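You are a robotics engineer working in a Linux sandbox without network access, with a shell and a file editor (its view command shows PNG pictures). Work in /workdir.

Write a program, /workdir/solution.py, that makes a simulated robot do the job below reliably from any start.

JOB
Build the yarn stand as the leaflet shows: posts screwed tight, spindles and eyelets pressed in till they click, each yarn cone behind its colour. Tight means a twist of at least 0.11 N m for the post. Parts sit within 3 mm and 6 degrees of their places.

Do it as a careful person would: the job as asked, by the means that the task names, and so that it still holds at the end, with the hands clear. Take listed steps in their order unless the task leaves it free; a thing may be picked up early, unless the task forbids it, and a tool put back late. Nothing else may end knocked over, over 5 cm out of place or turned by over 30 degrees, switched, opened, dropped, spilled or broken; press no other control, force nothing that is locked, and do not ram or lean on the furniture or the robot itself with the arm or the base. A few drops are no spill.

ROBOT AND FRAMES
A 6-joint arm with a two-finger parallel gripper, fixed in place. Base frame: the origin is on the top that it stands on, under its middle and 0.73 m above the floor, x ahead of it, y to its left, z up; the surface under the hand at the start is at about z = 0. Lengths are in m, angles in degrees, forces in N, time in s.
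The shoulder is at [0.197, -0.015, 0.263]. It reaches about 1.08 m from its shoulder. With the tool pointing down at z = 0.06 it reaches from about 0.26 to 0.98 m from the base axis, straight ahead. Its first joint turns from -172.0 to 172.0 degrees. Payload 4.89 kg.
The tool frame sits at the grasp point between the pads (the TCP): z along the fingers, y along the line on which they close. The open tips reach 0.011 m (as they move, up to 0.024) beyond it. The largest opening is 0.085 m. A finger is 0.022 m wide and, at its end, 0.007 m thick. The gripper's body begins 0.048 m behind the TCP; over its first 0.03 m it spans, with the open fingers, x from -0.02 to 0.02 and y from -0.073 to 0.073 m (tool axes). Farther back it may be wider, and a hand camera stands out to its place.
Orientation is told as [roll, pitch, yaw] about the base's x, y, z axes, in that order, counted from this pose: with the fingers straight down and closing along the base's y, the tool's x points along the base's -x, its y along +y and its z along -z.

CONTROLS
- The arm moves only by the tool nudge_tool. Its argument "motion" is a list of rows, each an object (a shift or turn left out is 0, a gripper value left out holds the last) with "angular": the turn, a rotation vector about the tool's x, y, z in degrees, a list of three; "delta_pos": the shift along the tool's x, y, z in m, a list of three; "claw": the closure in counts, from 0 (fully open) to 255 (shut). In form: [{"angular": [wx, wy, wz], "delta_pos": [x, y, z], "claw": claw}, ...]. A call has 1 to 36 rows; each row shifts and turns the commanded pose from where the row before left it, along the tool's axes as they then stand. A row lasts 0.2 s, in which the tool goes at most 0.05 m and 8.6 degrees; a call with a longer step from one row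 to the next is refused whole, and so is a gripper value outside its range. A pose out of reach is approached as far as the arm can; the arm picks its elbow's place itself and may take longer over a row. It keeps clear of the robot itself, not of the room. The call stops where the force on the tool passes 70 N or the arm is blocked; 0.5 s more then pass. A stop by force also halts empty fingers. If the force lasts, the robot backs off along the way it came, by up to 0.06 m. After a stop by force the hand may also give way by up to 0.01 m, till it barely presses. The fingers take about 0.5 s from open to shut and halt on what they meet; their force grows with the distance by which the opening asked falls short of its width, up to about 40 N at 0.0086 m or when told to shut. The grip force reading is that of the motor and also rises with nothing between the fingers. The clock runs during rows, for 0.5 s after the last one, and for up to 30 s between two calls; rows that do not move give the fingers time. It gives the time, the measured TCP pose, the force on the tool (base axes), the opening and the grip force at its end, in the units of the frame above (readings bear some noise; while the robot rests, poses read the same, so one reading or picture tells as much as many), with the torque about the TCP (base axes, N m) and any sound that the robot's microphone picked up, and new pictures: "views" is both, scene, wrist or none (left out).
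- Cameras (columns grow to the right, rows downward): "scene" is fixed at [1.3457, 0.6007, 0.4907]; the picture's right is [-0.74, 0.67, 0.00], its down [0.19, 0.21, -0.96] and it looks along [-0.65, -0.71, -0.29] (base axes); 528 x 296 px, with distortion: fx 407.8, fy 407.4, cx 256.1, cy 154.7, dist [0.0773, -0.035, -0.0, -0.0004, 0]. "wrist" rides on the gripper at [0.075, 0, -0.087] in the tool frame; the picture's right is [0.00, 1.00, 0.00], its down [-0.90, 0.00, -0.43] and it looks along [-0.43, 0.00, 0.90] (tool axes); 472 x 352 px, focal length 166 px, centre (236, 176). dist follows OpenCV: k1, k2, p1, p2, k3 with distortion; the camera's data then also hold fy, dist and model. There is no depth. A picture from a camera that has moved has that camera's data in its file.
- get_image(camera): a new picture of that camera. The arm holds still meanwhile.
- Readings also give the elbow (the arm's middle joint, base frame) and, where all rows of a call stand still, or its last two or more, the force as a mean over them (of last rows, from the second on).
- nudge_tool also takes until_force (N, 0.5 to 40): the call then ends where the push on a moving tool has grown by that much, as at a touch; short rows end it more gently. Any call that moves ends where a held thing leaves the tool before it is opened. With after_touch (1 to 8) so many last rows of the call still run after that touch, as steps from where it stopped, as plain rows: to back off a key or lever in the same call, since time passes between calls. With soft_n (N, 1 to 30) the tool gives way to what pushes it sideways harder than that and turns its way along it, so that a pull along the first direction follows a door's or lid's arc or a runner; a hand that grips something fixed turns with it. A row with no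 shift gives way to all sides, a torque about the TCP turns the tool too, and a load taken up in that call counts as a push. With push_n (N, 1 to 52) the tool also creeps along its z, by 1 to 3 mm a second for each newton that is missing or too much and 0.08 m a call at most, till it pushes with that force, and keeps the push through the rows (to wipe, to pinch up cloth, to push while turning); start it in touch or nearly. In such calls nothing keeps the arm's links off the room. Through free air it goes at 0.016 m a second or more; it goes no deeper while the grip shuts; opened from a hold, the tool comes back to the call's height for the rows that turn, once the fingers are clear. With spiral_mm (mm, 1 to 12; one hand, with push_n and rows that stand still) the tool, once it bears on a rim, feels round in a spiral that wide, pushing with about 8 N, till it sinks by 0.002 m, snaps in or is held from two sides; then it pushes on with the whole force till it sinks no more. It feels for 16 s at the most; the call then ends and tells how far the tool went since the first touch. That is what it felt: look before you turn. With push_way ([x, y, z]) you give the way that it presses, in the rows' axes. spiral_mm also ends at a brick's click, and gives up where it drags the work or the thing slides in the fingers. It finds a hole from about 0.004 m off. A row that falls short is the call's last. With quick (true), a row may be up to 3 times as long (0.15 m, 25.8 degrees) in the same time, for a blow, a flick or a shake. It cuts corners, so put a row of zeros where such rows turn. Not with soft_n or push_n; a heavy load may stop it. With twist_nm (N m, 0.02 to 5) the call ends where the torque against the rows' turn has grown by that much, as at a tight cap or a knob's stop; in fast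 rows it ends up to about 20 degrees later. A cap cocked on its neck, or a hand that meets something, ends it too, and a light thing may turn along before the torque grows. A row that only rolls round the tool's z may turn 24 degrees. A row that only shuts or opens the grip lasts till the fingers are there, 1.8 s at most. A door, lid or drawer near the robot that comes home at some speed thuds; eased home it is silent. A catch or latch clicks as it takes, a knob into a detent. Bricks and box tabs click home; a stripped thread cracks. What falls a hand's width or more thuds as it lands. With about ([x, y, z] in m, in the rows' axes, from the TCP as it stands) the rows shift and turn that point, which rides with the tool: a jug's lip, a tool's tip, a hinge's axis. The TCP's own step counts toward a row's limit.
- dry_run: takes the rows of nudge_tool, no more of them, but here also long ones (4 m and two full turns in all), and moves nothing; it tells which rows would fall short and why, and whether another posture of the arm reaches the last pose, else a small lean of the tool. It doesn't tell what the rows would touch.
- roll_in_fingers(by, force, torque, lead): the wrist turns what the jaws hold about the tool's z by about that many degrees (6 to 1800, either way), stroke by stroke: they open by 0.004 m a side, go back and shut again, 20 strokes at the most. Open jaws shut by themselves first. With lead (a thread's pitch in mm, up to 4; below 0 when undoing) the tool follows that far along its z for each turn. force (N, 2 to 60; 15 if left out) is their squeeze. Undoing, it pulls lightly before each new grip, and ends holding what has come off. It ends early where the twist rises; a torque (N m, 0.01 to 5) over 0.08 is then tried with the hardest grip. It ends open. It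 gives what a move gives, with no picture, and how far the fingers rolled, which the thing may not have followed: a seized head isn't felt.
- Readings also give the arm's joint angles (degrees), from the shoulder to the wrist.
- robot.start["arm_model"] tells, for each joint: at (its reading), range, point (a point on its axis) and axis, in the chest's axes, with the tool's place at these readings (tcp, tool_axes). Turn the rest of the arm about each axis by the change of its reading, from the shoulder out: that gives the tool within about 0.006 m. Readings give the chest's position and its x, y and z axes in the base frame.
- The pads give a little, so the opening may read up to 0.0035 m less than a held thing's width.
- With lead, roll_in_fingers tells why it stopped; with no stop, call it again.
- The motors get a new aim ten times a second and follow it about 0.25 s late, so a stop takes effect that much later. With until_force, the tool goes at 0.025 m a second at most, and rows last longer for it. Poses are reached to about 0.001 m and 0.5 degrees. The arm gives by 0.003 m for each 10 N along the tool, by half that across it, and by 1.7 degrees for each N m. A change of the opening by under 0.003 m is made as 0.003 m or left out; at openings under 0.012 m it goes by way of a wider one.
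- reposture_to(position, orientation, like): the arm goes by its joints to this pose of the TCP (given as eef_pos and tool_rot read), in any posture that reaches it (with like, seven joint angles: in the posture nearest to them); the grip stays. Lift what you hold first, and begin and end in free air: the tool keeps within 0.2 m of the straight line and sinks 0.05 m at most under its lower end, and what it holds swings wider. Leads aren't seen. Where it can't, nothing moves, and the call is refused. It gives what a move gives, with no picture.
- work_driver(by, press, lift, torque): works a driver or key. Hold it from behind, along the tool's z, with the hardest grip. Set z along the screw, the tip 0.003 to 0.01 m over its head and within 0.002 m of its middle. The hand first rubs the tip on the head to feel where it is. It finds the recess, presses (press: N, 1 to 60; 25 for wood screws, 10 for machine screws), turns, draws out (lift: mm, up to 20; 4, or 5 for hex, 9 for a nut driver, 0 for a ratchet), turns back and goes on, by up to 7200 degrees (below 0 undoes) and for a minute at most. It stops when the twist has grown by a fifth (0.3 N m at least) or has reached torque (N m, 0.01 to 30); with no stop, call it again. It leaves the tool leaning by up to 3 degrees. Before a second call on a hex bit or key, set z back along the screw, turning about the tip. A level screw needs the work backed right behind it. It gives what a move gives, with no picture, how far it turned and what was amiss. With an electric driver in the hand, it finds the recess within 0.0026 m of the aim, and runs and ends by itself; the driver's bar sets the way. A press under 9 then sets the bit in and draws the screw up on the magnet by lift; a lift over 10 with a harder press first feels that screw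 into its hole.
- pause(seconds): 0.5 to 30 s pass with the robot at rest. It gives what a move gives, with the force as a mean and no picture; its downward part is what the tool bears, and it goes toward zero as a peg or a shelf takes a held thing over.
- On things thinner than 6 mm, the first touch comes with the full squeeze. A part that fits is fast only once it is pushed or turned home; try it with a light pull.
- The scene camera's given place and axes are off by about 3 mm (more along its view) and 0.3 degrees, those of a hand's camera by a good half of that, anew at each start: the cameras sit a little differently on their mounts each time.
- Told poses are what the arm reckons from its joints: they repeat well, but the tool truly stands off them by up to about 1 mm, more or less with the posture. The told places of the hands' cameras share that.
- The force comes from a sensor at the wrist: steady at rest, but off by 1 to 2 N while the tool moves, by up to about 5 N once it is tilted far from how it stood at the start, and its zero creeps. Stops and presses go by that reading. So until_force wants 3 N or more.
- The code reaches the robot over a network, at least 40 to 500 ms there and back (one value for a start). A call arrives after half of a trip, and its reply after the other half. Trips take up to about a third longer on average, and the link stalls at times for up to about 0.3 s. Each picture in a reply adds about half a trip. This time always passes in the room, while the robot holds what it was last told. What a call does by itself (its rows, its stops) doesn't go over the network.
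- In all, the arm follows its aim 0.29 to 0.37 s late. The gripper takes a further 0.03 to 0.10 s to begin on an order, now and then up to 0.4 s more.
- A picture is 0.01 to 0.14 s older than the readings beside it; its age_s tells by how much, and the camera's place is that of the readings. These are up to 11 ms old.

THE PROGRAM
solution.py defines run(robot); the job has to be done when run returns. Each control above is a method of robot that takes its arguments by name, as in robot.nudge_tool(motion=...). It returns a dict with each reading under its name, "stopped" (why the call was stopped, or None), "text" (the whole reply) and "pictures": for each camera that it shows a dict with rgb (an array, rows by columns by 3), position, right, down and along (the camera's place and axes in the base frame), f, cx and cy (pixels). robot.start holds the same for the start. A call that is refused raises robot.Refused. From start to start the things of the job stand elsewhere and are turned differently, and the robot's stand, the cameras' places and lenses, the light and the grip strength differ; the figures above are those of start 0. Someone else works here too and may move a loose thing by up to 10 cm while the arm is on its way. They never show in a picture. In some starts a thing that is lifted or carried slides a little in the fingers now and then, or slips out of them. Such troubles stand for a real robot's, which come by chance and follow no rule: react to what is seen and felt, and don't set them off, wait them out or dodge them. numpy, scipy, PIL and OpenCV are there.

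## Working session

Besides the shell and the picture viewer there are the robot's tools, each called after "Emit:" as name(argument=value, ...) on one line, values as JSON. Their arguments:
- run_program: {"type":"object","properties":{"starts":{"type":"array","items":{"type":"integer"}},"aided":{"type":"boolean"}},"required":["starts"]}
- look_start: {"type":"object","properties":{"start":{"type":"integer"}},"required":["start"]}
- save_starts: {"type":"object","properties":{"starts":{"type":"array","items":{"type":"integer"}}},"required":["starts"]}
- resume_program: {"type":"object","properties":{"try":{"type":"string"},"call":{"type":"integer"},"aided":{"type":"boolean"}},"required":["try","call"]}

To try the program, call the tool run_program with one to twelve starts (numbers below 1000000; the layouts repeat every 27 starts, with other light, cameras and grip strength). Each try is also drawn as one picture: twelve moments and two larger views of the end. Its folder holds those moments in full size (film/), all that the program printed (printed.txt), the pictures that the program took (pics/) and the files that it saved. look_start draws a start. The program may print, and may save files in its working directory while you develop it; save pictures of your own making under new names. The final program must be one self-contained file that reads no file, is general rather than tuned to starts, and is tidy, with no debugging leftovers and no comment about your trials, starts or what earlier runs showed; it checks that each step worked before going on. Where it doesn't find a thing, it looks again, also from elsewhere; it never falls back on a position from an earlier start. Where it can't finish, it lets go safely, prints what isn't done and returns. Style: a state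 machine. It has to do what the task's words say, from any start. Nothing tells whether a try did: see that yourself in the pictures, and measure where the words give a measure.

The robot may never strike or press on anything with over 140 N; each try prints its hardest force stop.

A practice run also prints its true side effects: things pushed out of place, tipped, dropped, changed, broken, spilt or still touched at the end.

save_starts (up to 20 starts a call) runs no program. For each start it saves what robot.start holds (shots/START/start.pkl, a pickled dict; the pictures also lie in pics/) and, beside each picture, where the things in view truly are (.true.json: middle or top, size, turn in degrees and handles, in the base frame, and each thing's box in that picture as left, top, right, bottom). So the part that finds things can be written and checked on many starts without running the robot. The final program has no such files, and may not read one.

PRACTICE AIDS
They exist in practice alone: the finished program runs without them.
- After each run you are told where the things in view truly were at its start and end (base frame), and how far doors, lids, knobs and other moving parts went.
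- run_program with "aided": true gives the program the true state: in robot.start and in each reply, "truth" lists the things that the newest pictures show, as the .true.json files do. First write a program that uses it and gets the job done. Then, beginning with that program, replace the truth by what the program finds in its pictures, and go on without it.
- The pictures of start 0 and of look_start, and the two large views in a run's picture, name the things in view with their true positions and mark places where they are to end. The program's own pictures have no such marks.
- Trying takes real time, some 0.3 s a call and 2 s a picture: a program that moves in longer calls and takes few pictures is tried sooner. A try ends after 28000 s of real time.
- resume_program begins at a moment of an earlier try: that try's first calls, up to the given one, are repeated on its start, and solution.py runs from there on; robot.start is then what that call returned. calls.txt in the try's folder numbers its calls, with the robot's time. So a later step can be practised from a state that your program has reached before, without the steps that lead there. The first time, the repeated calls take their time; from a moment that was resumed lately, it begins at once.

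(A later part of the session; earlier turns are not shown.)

```bash
cd /workdir; cat dev/src/h_job.py
```

```text
# ---------------------------------------------------------------- the job

ATTEMPTS = 9                # for each step
TIGHT = 0.16                # N m; safely over the 0.11 that a post needs
HARDEST_PRESS = 52
CLICKING = (SPINDLE, EYELET)
# Where to try for a hole, from its measured middle.
PROBES = [np.zeros(3)] * 2 + [turn(Z, start + a) @ (radius * X)
                              for radius, start in ((0.0011, 0), (0.0022, 30), (0.0033, 0))
                              for a in (0, 180, 60, 240, 120, 300)]


class State(Enum):
    SURVEY = auto()
    NEXT_STEP = auto()
    FIND = auto()
    TAKE = auto()
    SET_DOWN = auto()
    CARRY = auto()
    INSERT = auto()
    SCREW = auto()
    PRESS = auto()
    LOWER = auto()
    CHECK = auto()
    TAMP = auto()
    RETRY = auto()
    FINISH = auto()
    DONE = auto()


class Trouble(Exception):
    """A step went wrong, and has to be begun again."""


@dataclass(eq=False)
class Step:
    shape: object
    place: float                # along the base
    colour: str = ''
    attempts: int = 0
    fastened: bool = False

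    def __str__(self):
        where = f'{self.place * 1000:+.0f} mm from the middle of the base'
        return f'{self.colour} {self.shape.name} at {where}'.strip()

    @property
    def seat(self):
        return Pose((self.place, 0, HANDLING[self.shape].seat))


class Job:
    def __init__(self, robot):
        self.arm = Arm(robot)
        self.bench = Bench(self.arm)
        self.steps = None           # what is left to do
        self.thing = None           # the part that the first of them is about
        self.grasp = None           # how it is taken
        self.grip = None            # its pose in the tool's frame while it is held, as last measured
        self.first_grip = None      # the same as it was taken, or after it last slid
        self.held_opening = 0
        self.spin = Pose()          # its turn about its own axis at its seat
        self.lost = None            # where it was when it got lost
        self.trouble, self.doubts = '', []

    def run(self):
        state = State.SURVEY
        while state is not State.DONE:
            print(f'{self.arm.time:6.1f} {state.name}', self.step if state is State.FIND else '')  # DBG
            try:
                state = debug_state(self, state)  # DBG
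                state = getattr(self, state.name.lower())()
            except Trouble as trouble:
                print('   TROUBLE', trouble)  # DBG
                self.trouble = str(trouble)
                state = State.RETRY
            save_notes(self)  # DBG

    @property
    def step(self):
        return self.steps[0]

    @property
    def how(self):
        return HANDLING[self.step.shape]

    # -------------------------------------------------- finding and taking a part

    def survey(self):
        if not any(self.bench.survey() for _ in range(3)):
            self.trouble = 'the base and its colour labels were not found'
            return State.FINISH
        outer_first = sorted(CONE_PLACES, key=lambda u: -abs(u))
        self.steps = [Step(POST, u) for u in POST_PLACES]
        self.steps += [Step(shape, u) for shape in (SPINDLE, HOLDER) for u in outer_first]
        self.steps += [Step(CONE, u, colour) for u, colour in zip(CONE_PLACES, self.bench.labels)]
        self.steps += [Step(BAR, 0)] + [Step(EYELET, u) for u in CONE_PLACES]
        self.steps = debug_steps(self)  # DBG
        return State.NEXT_STEP

    def next_step(self):
        self.thing = None
        return State.FIND if self.steps else State.FINISH

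    def find(self):
        """Picks a part for this step and measures it from close above."""
        step, lost, self.lost = self.step, self.lost is not None, None
        for thing in self.bench.prospects(step.shape, step.colour, self.thing, lost):
            if self.close_in(thing):
                self.thing = thing
                return State.TAKE
            if thing in self.bench.things and self.postpone():
                return State.NEXT_STEP
        step.attempts += ATTEMPTS // 2
        raise Trouble(f'no {step.colour or "loose"} {step.shape.name} was found within reach')

    def postpone(self):
        """Puts a cone that is hemmed in off till after the other cones. Tells whether it could."""
        cones = sum(step.shape is CONE for step in self.steps)
        if self.step.shape is not CONE or cones == 1 or self.step.attempts > 3:
            return False
        self.step.attempts += 1
        self.steps.insert(cones - 1, self.steps.pop(0))
        return True

    def hover(self, thing, gap):
        """The pose on the way into the grasp with the fingertips that far from the part."""
        grasp = self.grasp
        return within_reach(backed_off(grasp.pose, grasp.opening, thing.shape, grasp.part, gap))

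    def choose_grasp(self, thing, gap):
        """Plans how to take a part. Tells whether there is a way that the arm can follow."""
        obstacles = self.bench.obstacles(thing)
        for _ in range(10):
            grasp = plan_grasp(thing, obstacles, self.arm.roll)
            if grasp is None:
                break
            self.grasp = grasp
            print('   grasp value %.4f tilt %.0f op %.3f roll %.0f span %.3f' % (grasp.value, angle(grasp.pose.axis, -Z), grasp.opening, *posture(grasp.pose)[1:]))  # DBG
            if self.bench.can_travel(self.hover(thing, gap), grasp.pose, Load(grasp.opening)):
                return True
            obstacles.barred.append(grasp.pose)
        return False

    def close_in(self, thing):
        """Brings the open hand over a part, following it if it has moved. Tells whether it is there."""
        arm, bench = self.arm, self.bench
        gap = 0.2 if thing.shape is BAR else 0.025
        for _ in range(7):
            if not self.choose_grasp(thing, gap):
                return False
            if not bench.travel(self.hover(thing, gap), Load(self.grasp.opening), self.grasp.opening):
                continue
            view, before = arm.look(), thing.pose
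            if not bench.refit(thing, view):
                if not bench.look_again(thing, view):
                    bench.things.remove(thing)
                    return False
            elif gap < 0.1 and np.linalg.norm(thing.pose.p - before.p) < 0.006 \
                    and angle(thing.pose.axis, before.axis) < 8:
                self.follow_part(thing)
                return True
            else:
                gap = 0.025
        return False

    def follow_part(self, thing):
        """Keeps the grasp as it is, at the part's newly measured pose."""
        old, new = self.grasp.part, thing.pose
        if thing.shape is BAR:
            new = min((new @ spin for spin in spins(BAR)), key=lambda pose: angle(pose.R[:, 0], old.R[:, 0]))
        else:
            new = Pose(new.p, swing(old.axis, new.axis) @ old.R)
        self.grasp.part = thing.pose = new

    def take(self):
        """Puts the fingers round the part, closes them, and lifts it a little."""
        arm, bench, thing, grasp = self.arm, self.bench, self.thing, self.grasp
        arm.move(self.hover(thing, 0.006))
        if arm.feel(grasp.pose.p - arm.aim.p, 7):
            if np.linalg.norm(arm.pose.p - grasp.pose.p) > 0.004:
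                bench.barred.append(arm.pose)
                raise Trouble('the fingers met something on their way down')
            arm.move(arm.pose.shifted((tip_reach(grasp.width) - tip_reach(grasp.opening) + 0.001) * Z))
        for _ in range(2):
            if bench.refit(thing, arm.look()):
                self.follow_part(thing)
            miss = (arm.pose.p - grasp.pose.p) * [1, 1, 0]
            print('   grasp miss', (arm.pose.p - grasp.pose.p) * 1000)  # DBG
            if np.linalg.norm(miss) < 0.0012:
                break
            arm.move(arm.aim.shifted(-miss), until_force=7)
        arm.grip(max(grasp.width - self.how.squeeze, 0))
        arm.rest()
        print('   gripped %.4f of %.4f %.1f' % (arm.opening, grasp.width, arm.squeeze), arm.force, arm.torque)  # DBG
        if abs(arm.opening - grasp.width) > 0.0045:
            arm.grip(grasp.opening)
            arm.move(self.hover(thing, 0.025), stride=0.015)
            self.lost = thing.middle
            raise Trouble(f'the fingers did not close on the {thing.shape.name}')
        self.grip = self.first_grip = centred(arm.pose.inverse() @ thing.pose, grasp.pinch)
        self.held_opening = arm.opening
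        lift = min(max(RACK_TOP + 0.008 - thing.pose(thing.shape.skin)[:, 2].min(), 0.016), 0.022)
        arm.move(arm.aim.shifted(lift * Z), stride=0.008)
        self.require_hold()
        if has_fallen(thing.pose) and (self.how.standing or not grasp.can_stand):
            return State.SET_DOWN
        return State.CARRY

    # -------------------------------------------------- bringing it to its place

    def require_hold(self):
        if self.arm.lost_hold or self.arm.opening < self.held_opening - 0.0035:
            self.thing.pose, self.grip = self.arm.pose @ self.grip, None
            self.lost = self.thing.middle
            raise Trouble(f'the {self.thing.shape.name} slipped out of the fingers')

    def load(self):
        return Load(self.arm.opening, self.thing.shape, self.grip)

    def bring(self, goal):
        """Travels to the goal with the part in the hand. Tells whether it got there."""
        arrived = self.bench.travel(within_reach(goal), self.load(), but=[self.thing])
        self.require_hold()
        return arrived

    def measure_grip(self):
        """Measures the part in the fingers. Gives the picture."""
        self.require_hold()
        view, thing = self.arm.look(), self.thing
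        grip, quality, moved = fit_in_hand(view, thing.shape, self.first_grip, self.grasp.pinch)
        note(self.arm, 'hand', view, thing.shape, view.tool @ grip, quality, view.tool @ self.first_grip)  # DBG
        if quality > 0.3:
            self.grip = grip
        if quality > PLAUSIBLE and moved:
            self.first_grip = grip
        thing.pose = view.tool @ self.grip
        return view

    def put_down(self, pose):
        """Sets the held part down at a pose and lets go of it."""
        if self.bring((pose @ self.grip.inverse()).shifted(0.022 * Z)):
            self.measure_grip()
            self.arm.move((pose @ self.grip.inverse()).shifted(0.016 * Z), until_force=4)
            self.arm.feel(-0.024 * Z, 4, stride=0.002)
            self.require_hold()
            self.let_go()

    def set_down(self):
        """Stands a fallen part up on a free spot, or lays it down first, to take it anew."""
        bench, thing = self.bench, self.thing
        obstacles = bench.obstacles(thing)
        for _ in range(6):
            pose = plan_setting_down(thing, self.grip, self.grasp.opening, obstacles, self.arm.roll)
            if pose is None:
                break
            tool = pose @ self.grip.inverse()
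            if bench.can_travel(tool.shifted(0.022 * Z), tool, self.load(), [thing]):
                self.put_down(pose)
            if self.grip is None:
                if not bench.examine(thing):
                    self.lost = thing.middle
                    raise Trouble(f'the {thing.shape.name} did not stay where it was put')
                self.step.attempts += 1
                return State.FIND
            obstacles.barred.append(tool)
        raise Trouble(f'there is no room to stand the {thing.shape.name} up')

    def look_while_holding(self):
        """Measures the part in the fingers and the place that it goes to, in one picture."""
        bench, view = self.bench, self.measure_grip()
        if not bench.refit_base(view):
            bench.spot_base(view)
        if self.step.shape is EYELET:
            bench.refit_built_in(bench.bar(), view)

    def seat(self):
        """Where the part of this step belongs."""
        seat = self.bench.base @ self.step.seat
        if self.step.shape is EYELET:
            holes = self.bench.pose_of(self.bench.bar())([(u, 0, -EYELET_PIN) for u in CONE_PLACES])
            return Pose(min(holes, key=lambda hole: np.linalg.norm(hole - seat.p)), seat.R)
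        return seat

    def tool_for(self, height, offset=0):
        """The tool's pose with the held part that high over its seat."""
        return (self.seat() @ self.spin @ self.grip.inverse()).shifted(height * Z + offset)

    def height(self):
        """How high the held part is over its seat."""
        return self.arm.pose(self.grip.p)[2] - self.seat().p[2]

    def obstacles_at_seat(self):
        """The obstacles other than this step's part and those that it sits on."""
        return self.bench.obstacles(self.thing, *(
            t for t in self.bench.things
            if t.built_in and t.shape is not BAR and abs(t.pose.p[0] - self.step.place) < 0.01))

    def carry(self):
        """Brings the part over its seat, turned so that the hand has room there."""
        thing, refused = self.thing, []
        for _ in range(10):
            obstacles = self.obstacles_at_seat()
            obstacles.barred += refused
            spin = plan_placing(self.seat(), thing.shape, self.grip, self.grasp.opening, obstacles,
                                self.arm.roll)
            if spin is None:
                break
            self.spin = spin
            planned = self.tool_for(0)
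            over = self.tool_for(max(self.how.entry + 0.035, 0.1))
            if not self.bench.can_travel(within_reach(over), planned, self.load(), [thing]):
                refused.append(planned)
            elif self.bring(over):
                self.look_while_holding()
                if distance_between(self.tool_for(0), planned) < 0.008:
                    return State.INSERT
        raise Trouble(f'the {thing.shape.name} could not be brought to its place')

    def line_up(self, offset):
        """Comes down to just over the rim, steering the part's foot by the measured pose."""
        arm, entry = self.arm, self.how.entry
        trim = np.zeros(3)
        for gap in (0.008, 0.0055, 0.0035):
            arm.move(self.tool_for(entry + gap, offset + trim), stride=0.01)
            self.require_hold()
            miss = (self.seat().p + offset - arm.pose(self.grip.p)) * [1, 1, 0]
            print('   line up', miss[:2] * 1000, end='')  # DBG
            trim += np.clip(0.8 * miss, -0.001, 0.001)
        print()  # DBG

    def insert(self):
        """Sets the part into its hole or onto its pin, trying round about if it lands on the rim."""
        arm, how = self.arm, self.how
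        arm.clicked = False
        for offset in PROBES:
            for _ in range(3):
                arm.move(self.tool_for(how.entry + 0.012), stride=0.02)
                before = self.tool_for(0)
                self.look_while_holding()
                if distance_between(self.tool_for(0), before) < 0.003:
                    break
            self.line_up(offset)
            for force in (4, 7):
                if self.height() > how.inside:
                    arm.feel(-(self.height() - how.inside + 0.007) * Z, force, stride=0.0015)
                    self.require_hold()
                    print('   probe', offset[:2] * 1000, 'height %.1f' % (self.height() * 1000), 'miss', (self.seat().p - arm.pose(self.grip.p))[:2] * 1000, arm.force)  # DBG
            if self.height() < how.inside:
                shape = self.step.shape
                return State.SCREW if shape is POST else State.PRESS if shape in CLICKING else State.LOWER
            arm.move(arm.aim.shifted(0.006 * Z), stride=0.003)
        raise Trouble(f'the {self.thing.shape.name} does not go in')

    # -------------------------------------------------- fastening it

    def turn_post(self, degrees, rate, **options):
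        """Turns the held post clockwise about its own axis, by rate degrees a row."""
        arm, count = self.arm, int(degrees / rate) + 1
        axis = Pose(arm.aim(self.grip.p) if rate < 8.6 else arm.aim.p)
        about = -Z if rate < 8.6 else arm.aim.axis
        poses = [axis @ Pose(R=turn(about, degrees * i / count)) @ axis.inverse() @ arm.aim
                 for i in range(1, count + 1)]
        before = arm.roll
        if arm.follow(poses, **options) and 'push_n' in options:
            arm.aim = arm.aim.shifted((arm.pose.p[2] - arm.aim.p[2] - GIVE * options['push_n']) * Z)
        print('   turned %.0f' % (arm.roll - before), 'z %.1f' % (self.height() * 1000), arm.force, arm.torque, (arm.stopped or '')[:40])  # DBG
        return arm.roll - before

    def regrip_post(self, foot):
        """Opens, turns the hand upright and back as far as it goes, and takes the post again."""
        arm, how = self.arm, self.how
        self.grip = Pose((0, 0, how.tips + tip_reach(how.width)), DOWN)
        self.grasp = Grasp(Pose(foot), self.grip.inverse(), how.width, how.width + 0.02)
        centre = pointing(foot + self.grip.p[2] * Z, yaw_of(arm.aim))
        arm.grip(how.width + 0.012)
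        poses = between(arm.aim, arm.aim.shifted(max(centre.p[2] - arm.aim.p[2], 0) * Z))
        poses += between(poses[-1], centre)
        back = ROLL_LIMIT - 3 + posture(centre)[1]
        count = int(back / 23) + 1
        poses += [centre @ Pose(R=turn(Z, -back * i / count)) for i in range(1, count + 1)]
        arm.follow(poses)
        arm.grip(0)
        arm.rest()
        self.held_opening = how.width
        self.require_hold()

    def screw(self):
        """Turns the post in, fast at first and slowly towards the end, till it resists enough."""
        arm, turned = self.arm, 0
        foot = self.seat().p if self.grip is None else arm.pose(self.grip.p)

        def foot_now():
            return np.r_[foot[:2], self.seat().p[2] + max(0.0037 - turned / 360 * 0.001, 0)]

        if self.grip is None or angle(arm.aim.axis, -Z) > 15:
            self.regrip_post(foot_now())
        while turned < 2400 and not self.step.fastened:
            if ROLL_LIMIT - arm.roll < 60:
                self.regrip_post(foot_now())
            room = ROLL_LIMIT - 3 - arm.roll
            rate = 8 if turned == 0 else 22 if turned + 60 < 1280 else 6
            turned += max(self.turn_post(min(room, 35 * rate, 1280 - turned if rate == 22 else room), rate,
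                                         push_n=4, twist_nm=0.1 if rate < 7 else 0.14), 10)
            self.require_hold()
            if arm.stopped:
                if ROLL_LIMIT - arm.roll < 45:
                    self.regrip_post(foot_now())
                self.step.fastened = self.tighten()
        print('   total turn %.0f' % turned)  # DBG
        return State.CHECK

    def tighten(self):
        """Turns on in small steps, reading the twist at rest. Tells whether the post is tight."""
        twists = []
        for _ in range(20):
            self.turn_post(2, 2.5)
            twists.append(self.arm.torque[2])
            if len(twists) >= 3 and (np.median(twists[-3:]) > TIGHT or min(twists[-2:]) > 1.3 * TIGHT):
                return True
            if len(twists) >= 6 and max(twists[-3:]) < 0.06:
                break
        return False

    def push_home(self, hardest):
        """Pushes down harder and harder till something clicks or that force is reached; eases off."""
        arm = self.arm
        start, rest = arm.aim, arm.force[2]
        for depth in np.arange(0.004, 0.028, 0.0025):
            if arm.clicked or arm.stopped and depth > 0.005 or arm.force[2] - rest > hardest - 6:
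                break
            arm.move(start.shifted(-depth * Z), stride=0.002)
            print('   press %.1f' % (depth * 1000), 'z %.1f' % ((arm.pose.p[2] - start.p[2]) * 1000), arm.force, arm.clicked)  # DBG
        arm.move(arm.aim.shifted(max(arm.force[2] - rest - 2, 0) * GIVE * Z), stride=0.004)

    def press(self):
        """Presses the held part in till it clicks."""
        if angle(self.arm.aim.axis, -Z) < 37:
            self.push_home(HARDEST_PRESS)
        self.step.fastened = self.arm.clicked
        return State.CHECK

    def lower(self):
        """Slides the part down its spindle or tenons till it sits."""
        arm = self.arm
        for force in (6, 9, 12, 12):
            if self.height() > 0.012:
                arm.feel(-(self.height() - 0.004) * Z, force)
                self.require_hold()
            if self.height() <= 0.012:
                arm.feel(-(self.height() + 0.003) * Z, force, stride=0.002)
                self.require_hold()
            print('   lowered', 'height %.1f' % (self.height() * 1000), arm.force, arm.torque)  # DBG
            if self.height() < 0.002:
                break
        return State.CHECK

    def reach_top(self, opening):
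        """Brings the fingertips just over the top of the part at its seat, or raises Trouble."""
        thing, tool = self.thing, None
        top = np.r_[self.seat().p[:2], thing.pose(thing.shape.skin)[:, 2].max()]
        for _ in range(3):
            tool = plan_touching(top, opening, self.obstacles_at_seat(), self.arm.roll)
            over = tool.shifted(max(top[2] + 0.012, self.seat().p[2] + self.how.entry + 0.012) * Z - top[2] * Z)
            if self.bench.travel(over, Load(opening), opening):
                return
        raise Trouble(f'the top of the {thing.shape.name} is out of reach')

    def tamp(self):
        """Presses a part that is not yet home with the fingertips."""
        arm, step = self.arm, self.step
        self.reach_top(0.015 if step.shape is HOLDER else 0)
        over, arm.clicked = arm.aim, False
        arm.feel(-0.1 * Z, 5, stride=0.004)
        self.push_home(HARDEST_PRESS if step.shape in CLICKING else 16)
        arm.move(over.shifted(0.02 * Z), stride=0.02)
        if step.shape in CLICKING and not (step.fastened or arm.clicked) and step.attempts > 1:
            self.doubts.append(f'No click was heard from the {step}.')
        step.fastened = step.fastened or arm.clicked or step.attempts > 1
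        arm.grip(0.05)
        return State.CHECK

    # -------------------------------------------------- checking, and what to do about trouble

    def let_go(self):
        """Opens the fingers and draws them back, clear of the part."""
        arm, thing, opening = self.arm, self.thing, self.grasp.opening
        thing.pose, self.grip = arm.pose @ self.grip, None
        arm.grip(opening)
        arm.move(within_reach(backed_off(arm.aim, opening, thing.shape, thing.pose, 0.025)), stride=0.015)

    def check(self):
        """Lets go, and sees whether the part sits where it belongs."""
        arm, bench, thing, step = self.arm, self.bench, self.thing, self.step
        if self.grip is not None:
            self.let_go()
        views, home = [arm.look()], False
        for bearing in (None, 0, 180):
            if bearing is not None:
                heading = np.degrees(np.arctan2(bench.base.R[1, 1], bench.base.R[0, 1]))
                views.append(bench.look_at(thing.middle, 0.17, heading + bearing))
            bench.refit_base(views[-1])
            seat = self.seat() @ self.spin
            pose, quality = fit_on_seat(views, thing.shape, seat, self.how.entry, bench.parts(thing))
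            note(self.arm, 'check', views[-1], thing.shape, pose, quality, seat)  # DBG
            home = quality > 0.36 and np.linalg.norm(pose.p - seat.p) < 0.0028
            if home:
                break
        if quality < 0.36:
            self.lost = thing.middle
            step.fastened = False
            raise Trouble(f'the {thing.shape.name} is not at its place')
        if home and (step.fastened or step.shape not in CLICKING + (POST,)):
            thing.pose, thing.built_in = bench.base.inverse() @ seat, True
            self.steps.pop(0)
            return State.NEXT_STEP
        thing.pose, self.trouble = pose, f'the {thing.shape.name} does not go home'
        step.attempts += 1
        if step.attempts >= ATTEMPTS:
            return State.FINISH
        if step.shape is not POST:
            return State.TAMP
        step.fastened = False
        self.reach_top(0.04)
        return State.SCREW

    def retry(self):
        """Frees the hand after some trouble, and begins the step again."""
        arm, step, thing = self.arm, self.step, self.thing
        step.attempts += 1
        if self.grip is not None:
            arm.move(arm.aim.shifted(0.012 * Z), stride=0.004)
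            for _ in range(3):
                if self.grip is not None:
                    self.put_down(self.grasp.part)
            if self.grip is not None:
                self.let_go()
        elif self.lost is None and thing in self.bench.things:
            arm.grip(self.grasp.opening)
            arm.move(within_reach(arm.aim.shifted(-0.04 * arm.aim.axis)), stride=0.015)
        if debug_skip(self): return State.NEXT_STEP  # DBG
        if step.attempts >= ATTEMPTS:
            return State.FINISH
        if self.lost is not None:
            if 'slipped' in self.trouble and np.linalg.norm((self.lost - self.seat().p)[:2]) < 0.015:
                self.lost = None
                arm.grip(self.grasp.opening)
                arm.move(within_reach(backed_off(arm.aim, arm.opening, thing.shape, thing.pose, 0.025)))
                return State.CHECK
            self.bench.things.remove(thing)
        return State.FIND

    def finish(self):
        """Moves the hand clear and tells how far the job got."""
        arm = self.arm
        self.bench.look_from(pointing(arm.aim.p * [1, 1, 0] + 0.33 * Z, yaw_of(arm.aim)))
        if self.steps == []:
            print('The yarn stand is built.')
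        else:
            print(f'Stopped, because {self.trouble}. Not done:')
            for step in self.steps or ['everything']:
                print(f'  {step}')
        for doubt in self.doubts:
            print(doubt)
        return State.DONE


def run(robot):
    Job(robot).run()
```

```bash
cd /workdir; cat dev/src/g_bench.py dev/src/z_debug.py
```

```text
# ---------------------------------------------------------------- what lies where

PLAUSIBLE, CERTAIN = 0.42, 0.55     # agreements
KIT = {POST: 2, SPINDLE: 4, HOLDER: 4, CONE: 4, BAR: 1, EYELET: 4}
OVERVIEWS = [(0.52, -0.15, 0.45), (0.42, -0.25, 0.48), (0.5, 0.2, 0.45), (0.7, -0.1, 0.42)]
# Viewpoints in the base's frame: x, y, z and the hand's yaw.
TOURS = [
    [(0.25, 0, 0.24, -90), (0, 0.02, 0.31, -90), (-0.27, -0.12, 0.27, -90), (-0.25, 0.1, 0.25, -70)],
    [(-0.3, -0.05, 0.24, -20), (-0.2, 0.22, 0.26, -120), (0.1, 0.25, 0.28, -90), (0.3, 0.1, 0.24, -30)],
    [(0.25, -0.08, 0.26, 0), (0, -0.05, 0.3, -130), (-0.4, -0.15, 0.26, -140), (-0.3, 0.1, 0.3, 170)],
]


@dataclass(eq=False)
class Thing:
    shape: object
    pose: Pose                  # relative to the base once it is built in
    colour: str = ''
    quality: float = 0.0        # how surely the pictures showed it
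    views: tuple = ()           # the close views of one that has fallen
    built_in: bool = False

    @property
    def middle(self):
        return self.pose(self.shape.middle)

    def is_at(self, other):
        return np.linalg.norm(self.middle - other.middle) < 0.012


class Bench:
    """The room, the base and the parts, as the pictures show them."""

    def __init__(self, arm):
        self.arm, self.base, self.things, self.labels = arm, None, [], []
        self.room, self.floor, self.barred = [], [(TABLE, Pose())], []
        self.album = []         # wide views of the table as it was at first

    def pose_of(self, thing):
        return self.base @ thing.pose if thing.built_in else thing.pose

    def loose(self, shape):
        return [t for t in self.things if t.shape is shape and not t.built_in]

    def bar(self):
        return next(t for t in self.things if t.shape is BAR)

    def parts(self, *but):
        return [(t.shape, self.pose_of(t)) for t in self.things if t not in but]

    def screens(self, *but):
        """All that may hide a part from the camera."""
        return self.parts(*but) + self.floor[2:] + self.room + ROBOT[:1] + [(BASE, self.base)]

    def ground(self, *but):
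        """All that a part may lie on."""
        boards = [(t.shape, t.pose) for t in self.loose(BAR) if t not in but]
        return self.floor + boards + ([(BASE, self.base)] if self.base else [])

    def obstacles(self, *but):
        solids = self.parts(*but) + [(BASE, self.base or Pose(-Z))]
        return Obstacles(np.concatenate([pose(shape.skin) for shape, pose in solids]),
                         self.room, self.ground(*but), list(self.barred))

    # -------------------------------------------------- getting about

    def can_travel(self, goal, onward, load, but=()):
        """Tells whether there is a safe way to the goal, and on from there, that the arm can follow."""
        route = plan_route(self.arm.aim, goal, load, self.obstacles(*but))
        return route is not None and self.arm.can_follow(route + [onward])

    def travel(self, goal, load, opening=None, but=()):
        """Goes to the goal, keeping clear of everything. Tells whether it got there."""
        arm = self.arm
        route = plan_route(arm.aim, goal, load, self.obstacles(*but))
        if route is None:
            return False
        route = [arm.aim] + route
        if arm.follow(route[1:], opening):
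            arm.ease_aim()
            return True
        if not arm.lost_hold:
            here = int(np.argmin([distance_between(arm.pose, pose) for pose in route]))
            self.barred.append(route[min(here + 1, len(route) - 1)])
            arm.follow(route[max(here - 2, 0):here][::-1] or route[:1])
        return False

    def look_from(self, tool):
        """A picture from the nearest pose to that one at which the empty hand is in the clear."""
        roll = posture(tool)[1]
        tool = within_reach(tool @ Pose(R=turn(Z, np.clip(roll, -150, 150) - roll)))
        load = Load(FULL_OPENING)
        self.travel(way_out(tool, load, self.obstacles())[-1], load, FULL_OPENING)
        return self.arm.look()

    def look_at(self, place, distance, bearing=None):
        """A picture of a place from the handiest pose, if need be with the camera at a bearing from it."""
        load, obstacles, options = Load(FULL_OPENING), self.obstacles(), []
        screens = self.room + ROBOT[:1] + [(s, pose) for s, pose in self.parts() if s.height > 0.05]
        for heading in range(0, 360, 30) if bearing is None else bearing + np.array([0, -20, 20, -45, 45]):
            for lean, farther in ((22, 0), (22, 0.05), (38, 0), (38, 0.06), (22, 0.12)):
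                eye = place + (distance + farther) * turn(Z, heading) @ turn(Y, lean) @ Z
                hidden = any(s.blocks(pose.local([place + 0.02 * Z]), pose.local(eye))[0] for s, pose in screens)
                for yaw in heading + np.array([180, 90, -90]):
                    tool = pointing((0, 0, 0), yaw)
                    tool = tool.shifted(eye - tool(CAMERA_MOUNT.p))
                    if reachable(tool):
                        cost = (0.05 * hidden + 0.1 * farther + 0.0002 * lean + 0.004 * (yaw != heading + 180)
                                + 4e-5 * abs(posture(tool)[1] - self.arm.roll)
                                + 0.0002 * abs(0 if bearing is None else heading - bearing))
                        options.append((cost - min(load.clearance(tool, obstacles), 0.025), tool))
        if not options:
            return self.look_from(pointing(place + distance * Z, 0))
        self.travel(min(options, key=lambda o: o[0])[1], load, FULL_OPENING)
        return self.arm.look()

    def tour(self, viewpoints):
        heading = np.degrees(np.arctan2(self.base.R[1, 0], self.base.R[0, 0]))
        return [self.look_from(pointing(self.base(v[:3]), heading + v[3])) for v in viewpoints]

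    # -------------------------------------------------- the base

    def spot_base(self, view):
        """Searches a view for the base. Tells whether it is there."""
        others = [(t.shape, t.pose) for t in self.things if not t.built_in]
        found = [fit([view], BASE, pose, (0.01, 0.01, 0, 0, 0, 3), others)
                 for pose in find_boards([view], BASE, BASE_TOP, view.tool.p, 0.7)]
        pose, quality = max(found, key=lambda f: f[1], default=(None, 0))
        note(self.arm, 'spot base', view, BASE, pose, quality)  # DBG
        if quality > 0.48:
            self.base = pose
        return quality > 0.48

    def refit_base(self, view):
        """Follows small moves of the base. Tells whether it is about where it was."""
        pose, quality = fit([view], BASE, self.base, (0.003, 0.003, 0, 0, 0, 1), self.parts())
        note(self.arm, 'base', view, BASE, pose, quality, self.base)  # DBG
        if quality > PLAUSIBLE:
            self.base = pose
        return quality > PLAUSIBLE

    def refit_built_in(self, thing, view):
        """Measures how a part that is built in sits within its play."""
        pose, quality = fit([view], thing.shape, self.pose_of(thing), (0.001, 0.001, 0.0003, 0.2, 0.1, 0.3),
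                            self.parts(thing))
        note(self.arm, 'built in', view, thing.shape, pose, quality, self.pose_of(thing))  # DBG
        if quality > PLAUSIBLE:
            thing.pose = self.base.inverse() @ pose

    def furnish(self):
        """Lays out the room round the base."""
        kit = Pose(self.base.p * [1, 1, 0], self.base.R)
        self.room = [(WALL, kit), (WINDOW, kit), (LEAFLET, kit @ LEAFLET_PLACE)]
        self.floor = [(box, kit) for box in [TABLE, MAT] + RACKS]

    def survey(self):
        """Finds the base and the parts, and calibrates the camera. Tells whether that worked."""
        for position in OVERVIEWS:
            overview = self.look_from(pointing(position, 0))
            if self.spot_base(overview):
                break
        else:
            return False
        self.furnish()
        self.album = [overview] + self.tour(TOURS[0])
        self.base, quality = calibrate(self.arm.camera, self.album, self.base)
        if quality < CERTAIN:
            return False
        self.furnish()
        for shape in KIT:
            self.search(shape, self.album)
        middle = pointing(self.base((-0.02, 0.02, 0.115)), 0)
        views = self.album + [self.look_from(middle @ Pose(R=turn(Z, roll - posture(middle)[1])))
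                              for roll in (120, 0, -120)]
        self.base, quality = calibrate(self.arm.camera, views, self.base)
        self.labels = [yarn_colour(views, self.base(joined(rectangle(
            (u - 0.026, LABEL_OFFSET - 0.008), (u + 0.026, LABEL_OFFSET + 0.008), 0, 0.004))[0]))
            for u in CONE_PLACES]
        print('survey', self.base.p, '%.2f' % quality, self.labels, Pose().step_to(self.arm.camera.error) * 1000)  # DBG
        return quality > CERTAIN and len(set(self.labels)) == len(CONE_PLACES)

    # -------------------------------------------------- the loose parts

    def has_room(self, thing, *but):
        """Tells whether a part could be where it seems to be, for all else that is there."""
        solids = self.parts(thing, *but) + self.room + ROBOT + [(BASE, self.base)]
        return nearest(thing.middle[None], solids)[0] > 0.4 * min(thing.shape.radius, 0.01)

    def standing(self, shape, views, centre, half):
        """Loose parts of this shape that the views show the right way up, the likeliest first."""
        screens = self.screens(*self.loose(shape))
        if shape is BAR:
            found = [fit_resting(views, BAR, pose, screens)
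                     for pose in find_boards(views, BAR, 0.018, centre, half, self.base)]
            found.sort(key=lambda f: -f[1])
        else:
            found = find_standing(views, shape, centre, half, screens)
        things = [Thing(shape, pose, colour_of(views, shape, pose), quality) for pose, quality in found]
        print('   found', shape.name, ' '.join('%.2f(%.3f %.3f)%s' % (t.quality, *t.pose.p[:2], '' if self.has_room(t, *self.loose(shape)) else 'X') for t in things[:KIT[shape] + 2]))  # DBG
        return [t for t in things if t.quality > PLAUSIBLE and self.has_room(t, *self.loose(shape))
                and BASE.distance(self.base.local(t.pose.p) * [1, 1, 0]) > 0.004]

    def search(self, shape, views):
        """Forgets the loose parts of this shape and finds them afresh."""
        found = self.standing(shape, views, self.base.p, 0.7)
        self.things = [t for t in self.things if t not in self.loose(shape)]
        self.things += found[:KIT[shape] - sum(t.shape is shape for t in self.things)]

    def refit(self, thing, view):
        """Measures a loose part in a close view. Tells whether it is about where it was."""
        if thing.views:
            view.leave_out(self.parts(thing))
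            pose, quality = refit_fallen([*thing.views, view], thing.shape, thing.pose,
                                         self.screens(thing), self.ground(thing))
        else:
            pose, quality = fit_resting([view], thing.shape, thing.pose, self.screens(thing))
        note(self.arm, 'refit', view, thing.shape, pose, quality, thing.pose)  # DBG
        seen = quality > (CERTAIN if thing.shape is BAR else PLAUSIBLE)
        if seen:
            thing.pose = pose
        return seen

    def search_near(self, thing, view):
        """Looks for a part that stands near the place where it was. Tells whether it shows there."""
        for found in self.standing(thing.shape, [view], thing.pose.p, 0.3 if thing.shape is BAR else 0.14):
            if found.colour == thing.colour and found.quality > 0.5 \
                    and not any(found.is_at(t) for t in self.loose(thing.shape) if t is not thing):
                thing.pose = found.pose
                return True
        return False

    def look_again(self, thing, view):
        """Looks round about for a part that is not just where it was. Tells whether it is near there."""
        if thing.views:
            return self.examine(thing)
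        return self.search_near(thing, view) or self.search_near(thing, self.look_at(thing.pose.p, 0.27))

    def examine(self, thing, *but):
        """Looks from three sides at a part that may lie any way up. Tells whether it is there."""
        shape, middle = thing.shape, thing.middle
        heading = np.degrees(np.arctan2(thing.pose.axis[1], thing.pose.axis[0]))
        views = [self.look_at(middle, 0.15 + 0.3 * shape.height, heading + side) for side in (90, 270, 0)]
        screens, ground, found = self.screens(thing, *but), self.ground(thing), []
        for view in views:
            view.leave_out(self.parts(thing, *but))
        for view in views:
            leads = find_leads(view, shape, thing.colour or MATERIAL[shape], middle, 0.02 + 0.2 * shape.height, ground)
            found += [fit_fallen([view] + [v for v in views if v is not view], shape, lead, screens, ground)
                      for lead, _ in leads[:1]]
        pose, quality = max(found, key=lambda f: f[1], default=(thing.pose, 0))
        print('   examined', ' '.join('%.2f' % q for _, q in found), 'lean %.0f' % angle(pose.axis, Z), pose(shape.middle) * 1000)  # DBG
        for view in views: note(self.arm, 'examine', view, shape, pose, quality)  # DBG
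        thing.pose, thing.quality, thing.views = pose, quality, tuple(views)
        if angle(pose.axis, Z) < 8:
            thing.pose, thing.views = Pose(thing.middle - shape.middle), ()
        return quality > CERTAIN and self.has_room(thing, *but)

    def take_stock(self, shape, colour, views):
        """Finds the standing parts of one kind afresh, then one that has strayed; gives that one, or None."""
        known, material = self.loose(shape), colour or MATERIAL.get(shape)
        self.search(shape, views)
        if shape is BAR:
            return None
        new = [t for t in self.loose(shape) if not any(t.is_at(old) for old in known)]
        leads = [(t.pose, 0.5 * t.quality) for t in new if t.colour == colour and 0 in RESTS[shape]]
        for view in views:
            view.leave_out(self.parts(*new))
        for view in views:
            leads += [(pose, score * likeness(views, material, pose(inner_points(shape))))
                      for pose, score in find_leads(view, shape, material, self.base.p, 0.6, self.ground())]
        leads = [(pose, score) for pose, score in leads if self.has_room(Thing(shape, pose), *new)]
        print('   leads', ' '.join('%.2f(%.3f %.3f)' % (q, *p(shape.middle)[:2]) for p, q in distinct(shape, leads)[:6]))  # DBG
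        for pose, score in distinct(shape, leads)[:4]:
            stray = Thing(shape, pose, colour)
            if score > 0.06 and self.examine(stray, *new):
                self.things = [t for t in self.things if t not in new] + [stray]
                room = KIT[shape] - sum(t.shape is shape for t in self.things)
                self.things += [t for t in new if self.has_room(t)][:max(room, 0)]
                return stray
        return next(iter(new), None)

    def revisit(self):
        """Takes the first wide views again, with what has changed since marked in them."""
        views = [self.look_from(old.tool) for old in self.album]
        for view, old in zip(views, self.album):
            view.compare(old)
        return views

    def prospects(self, shape, colour, first, lost):
        """Loose parts of one kind: the known ones, then those that ever wider searches bring up."""
        searches = [self.revisit] + [lambda tour=tour: self.tour(tour) for tour in TOURS[1:]]
        for search in ([] if lost else [None]) + searches:
            if search:
                first = self.take_stock(shape, colour, search())
            yield from sorted((t for t in self.loose(shape) if t.colour == colour), key=lambda t: (
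                t is not first, t.quality < CERTAIN, np.linalg.norm(t.pose.p - self.base.p)))
# DBG
# DBG
np.set_printoptions(precision=2, suppress=True, linewidth=200)  # DBG
NOTES = []  # DBG
def note(arm, label, view, shape, pose, quality, prior=None):  # DBG
    if pose is None: return print('  ', label, 'nothing')  # DBG
    d = (prior or pose).step_to(pose) * [1000, 1000, 1000, 57.3, 57.3, 57.3]  # DBG
    true = [np.array(t['centre']) for t in view.truth or [] if t['name'].endswith(shape.name)]  # DBG
    mid = pose(Z * shape.height / 2 * (1 if isinstance(shape, Round) else -1))  # DBG
    err = min(((mid - t) * 1000 for t in true), key=np.linalg.norm, default='')  # DBG
    print(f'   #{view.number} {label} {shape.name} q {quality:.2f}', d, 'err' * len(true[:1]), err)  # DBG
    NOTES.append((view.number, label, shape.name, pose.p, pose.R, quality, view.opening, Pose().step_to(arm.camera.error), (prior or pose).p, (prior or pose).R, view.truth))  # DBG
def save_notes(job):  # DBG
    pickle.dump({'notes': NOTES, 'gains': job.arm.camera.gains}, open('notes.pkl', 'wb'))  # DBG
IDS = {0: (0.127, -0.63, 0.324), 1: (0.543, 0.191, 0.29), 2: (0.445, -0.239, 0.345), 3: (0.483, 0.06, 0.322), 4: (0.425, -0.238, 0.3), 5: (0.222, -0.5, 0.264), 6: (0.429, -0.406, 0.34), 7: (0.534, -0.055, 0.315), 8: (0.295, -0.538, 0.26), 9: (0.513, -0.251, 0.317), 10: (0.168, -0.516, 0.328), 11: (0.516, -0.32, 0.337), 12: (0.13, -0.527, 0.294), 13: (0.588, 0.057, 0.311), 14: (0.485, -0.202, 0.304), 15: (0.554, -0.264, 0.35), 16: (0.448, 0.056, 0.335), 17: (0.438, -0.082, 0.318), 18: (0.443, -0.461, 0.297), 19: (0.235, -0.484, 0.325), 20: (0.512, -0.333, 0.292), 21: (0.43, -0.105, 0.276), 22: (0.253, -0.53, 0.309), 23: (0.511, -0.335, 0.352), 24: (0.574, -0.036, 0.333), 25: (0.49, -0.085, 0.32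), 26: (0.32, -0.289, 0.312)}  # DBG
MODES = {2: 'Ps', 6: 'pS', 10: 'S', 14: 'sH', 21: 'shC', 23: 'pbE', 1: 'PS', 8: 'SH', 12: 'pbE', 15: 'sHC', 17: 'pshcbe', 19: 'Pb'}  # DBG
def mode(job):  # DBG
    p = np.array(job.arm.robot.start['eef_pos']); s = min(IDS, key=lambda k: np.linalg.norm(p - IDS[k]))  # DBG
    return MODES.get(s, '') if np.linalg.norm(p - IDS[s]) < 0.002 else ''  # DBG
RNG = np.random.default_rng(int(__import__('time').time() * 1e6) % 2 ** 31)  # DBG
LETTER = {POST: 'p', SPINDLE: 's', HOLDER: 'h', CONE: 'c', BAR: 'b', EYELET: 'e'}  # DBG
def debug_steps(job):  # DBG
    m = mode(job)  # DBG
    return [s for s in job.steps if not m or LETTER[s.shape] in m.lower()]  # DBG
FLUNG = []  # DBG
def debug_state(job, state):  # DBG
    arm, bench, thing = job.arm, job.bench, job.thing  # DBG
    if state is State.CARRY and LETTER[thing.shape].upper() in mode(job) and job.step not in FLUNG:  # DBG
        FLUNG.append(job.step); seat = bench.base @ job.step.seat  # DBG
        spin = plan_placing(seat, thing.shape, job.grip, job.grasp.opening, job.obstacles_at_seat(), arm.roll) or Pose()  # DBG
        route = plan_route(arm.aim, within_reach((seat @ spin @ job.grip.inverse()).shifted(0.11 * Z)), job.load(), bench.obstacles(thing))  # DBG
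        n = int(RNG.integers(7, 13))  # DBG
        if route:  # DBG
            rows = rows_through([arm.aim] + route[:n])  # DBG
            rows[-2]['claw'] = arm.claw(job.grasp.width + 0.012)  # DBG
            arm.read(arm.robot.nudge_tool(motion=rows)); arm.aim = arm.pose  # DBG
            arm.grip(job.grasp.width + 0.012); arm.rest()  # DBG
            print('   FLUNG after', n, 'of', len(route), 'at', (arm.pose @ job.grip).p * 1000)  # DBG
            arm.lost_hold = True; job.require_hold()  # DBG
    return state  # DBG
def debug_skip(job):  # DBG
    if job.step.attempts < ATTEMPTS: return False  # DBG
    bad = job.steps.pop(0)  # DBG
    print('   SKIPPED', bad)  # DBG
    gone = {POST: (BAR, EYELET), BAR: (EYELET,)}.get(bad.shape, ())  # DBG
    same = {SPINDLE: (HOLDER, CONE), HOLDER: (CONE,)}.get(bad.shape, ())  # DBG
    job.steps = [s for s in job.steps if s.shape not in gone and not (s.shape in same and s.place == bad.place)]  # DBG
    return True  # DBG
import builtins  # DBG
def print(*a, **k):  # DBG
    with open('log.txt', 'a') as f: builtins.print(*a, **k, file=f)  # DBG
    if str(a[0] if a else '').startswith(('The yarn', 'Stopped', '   SKIP')): builtins.print(*a)  # DBG
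```

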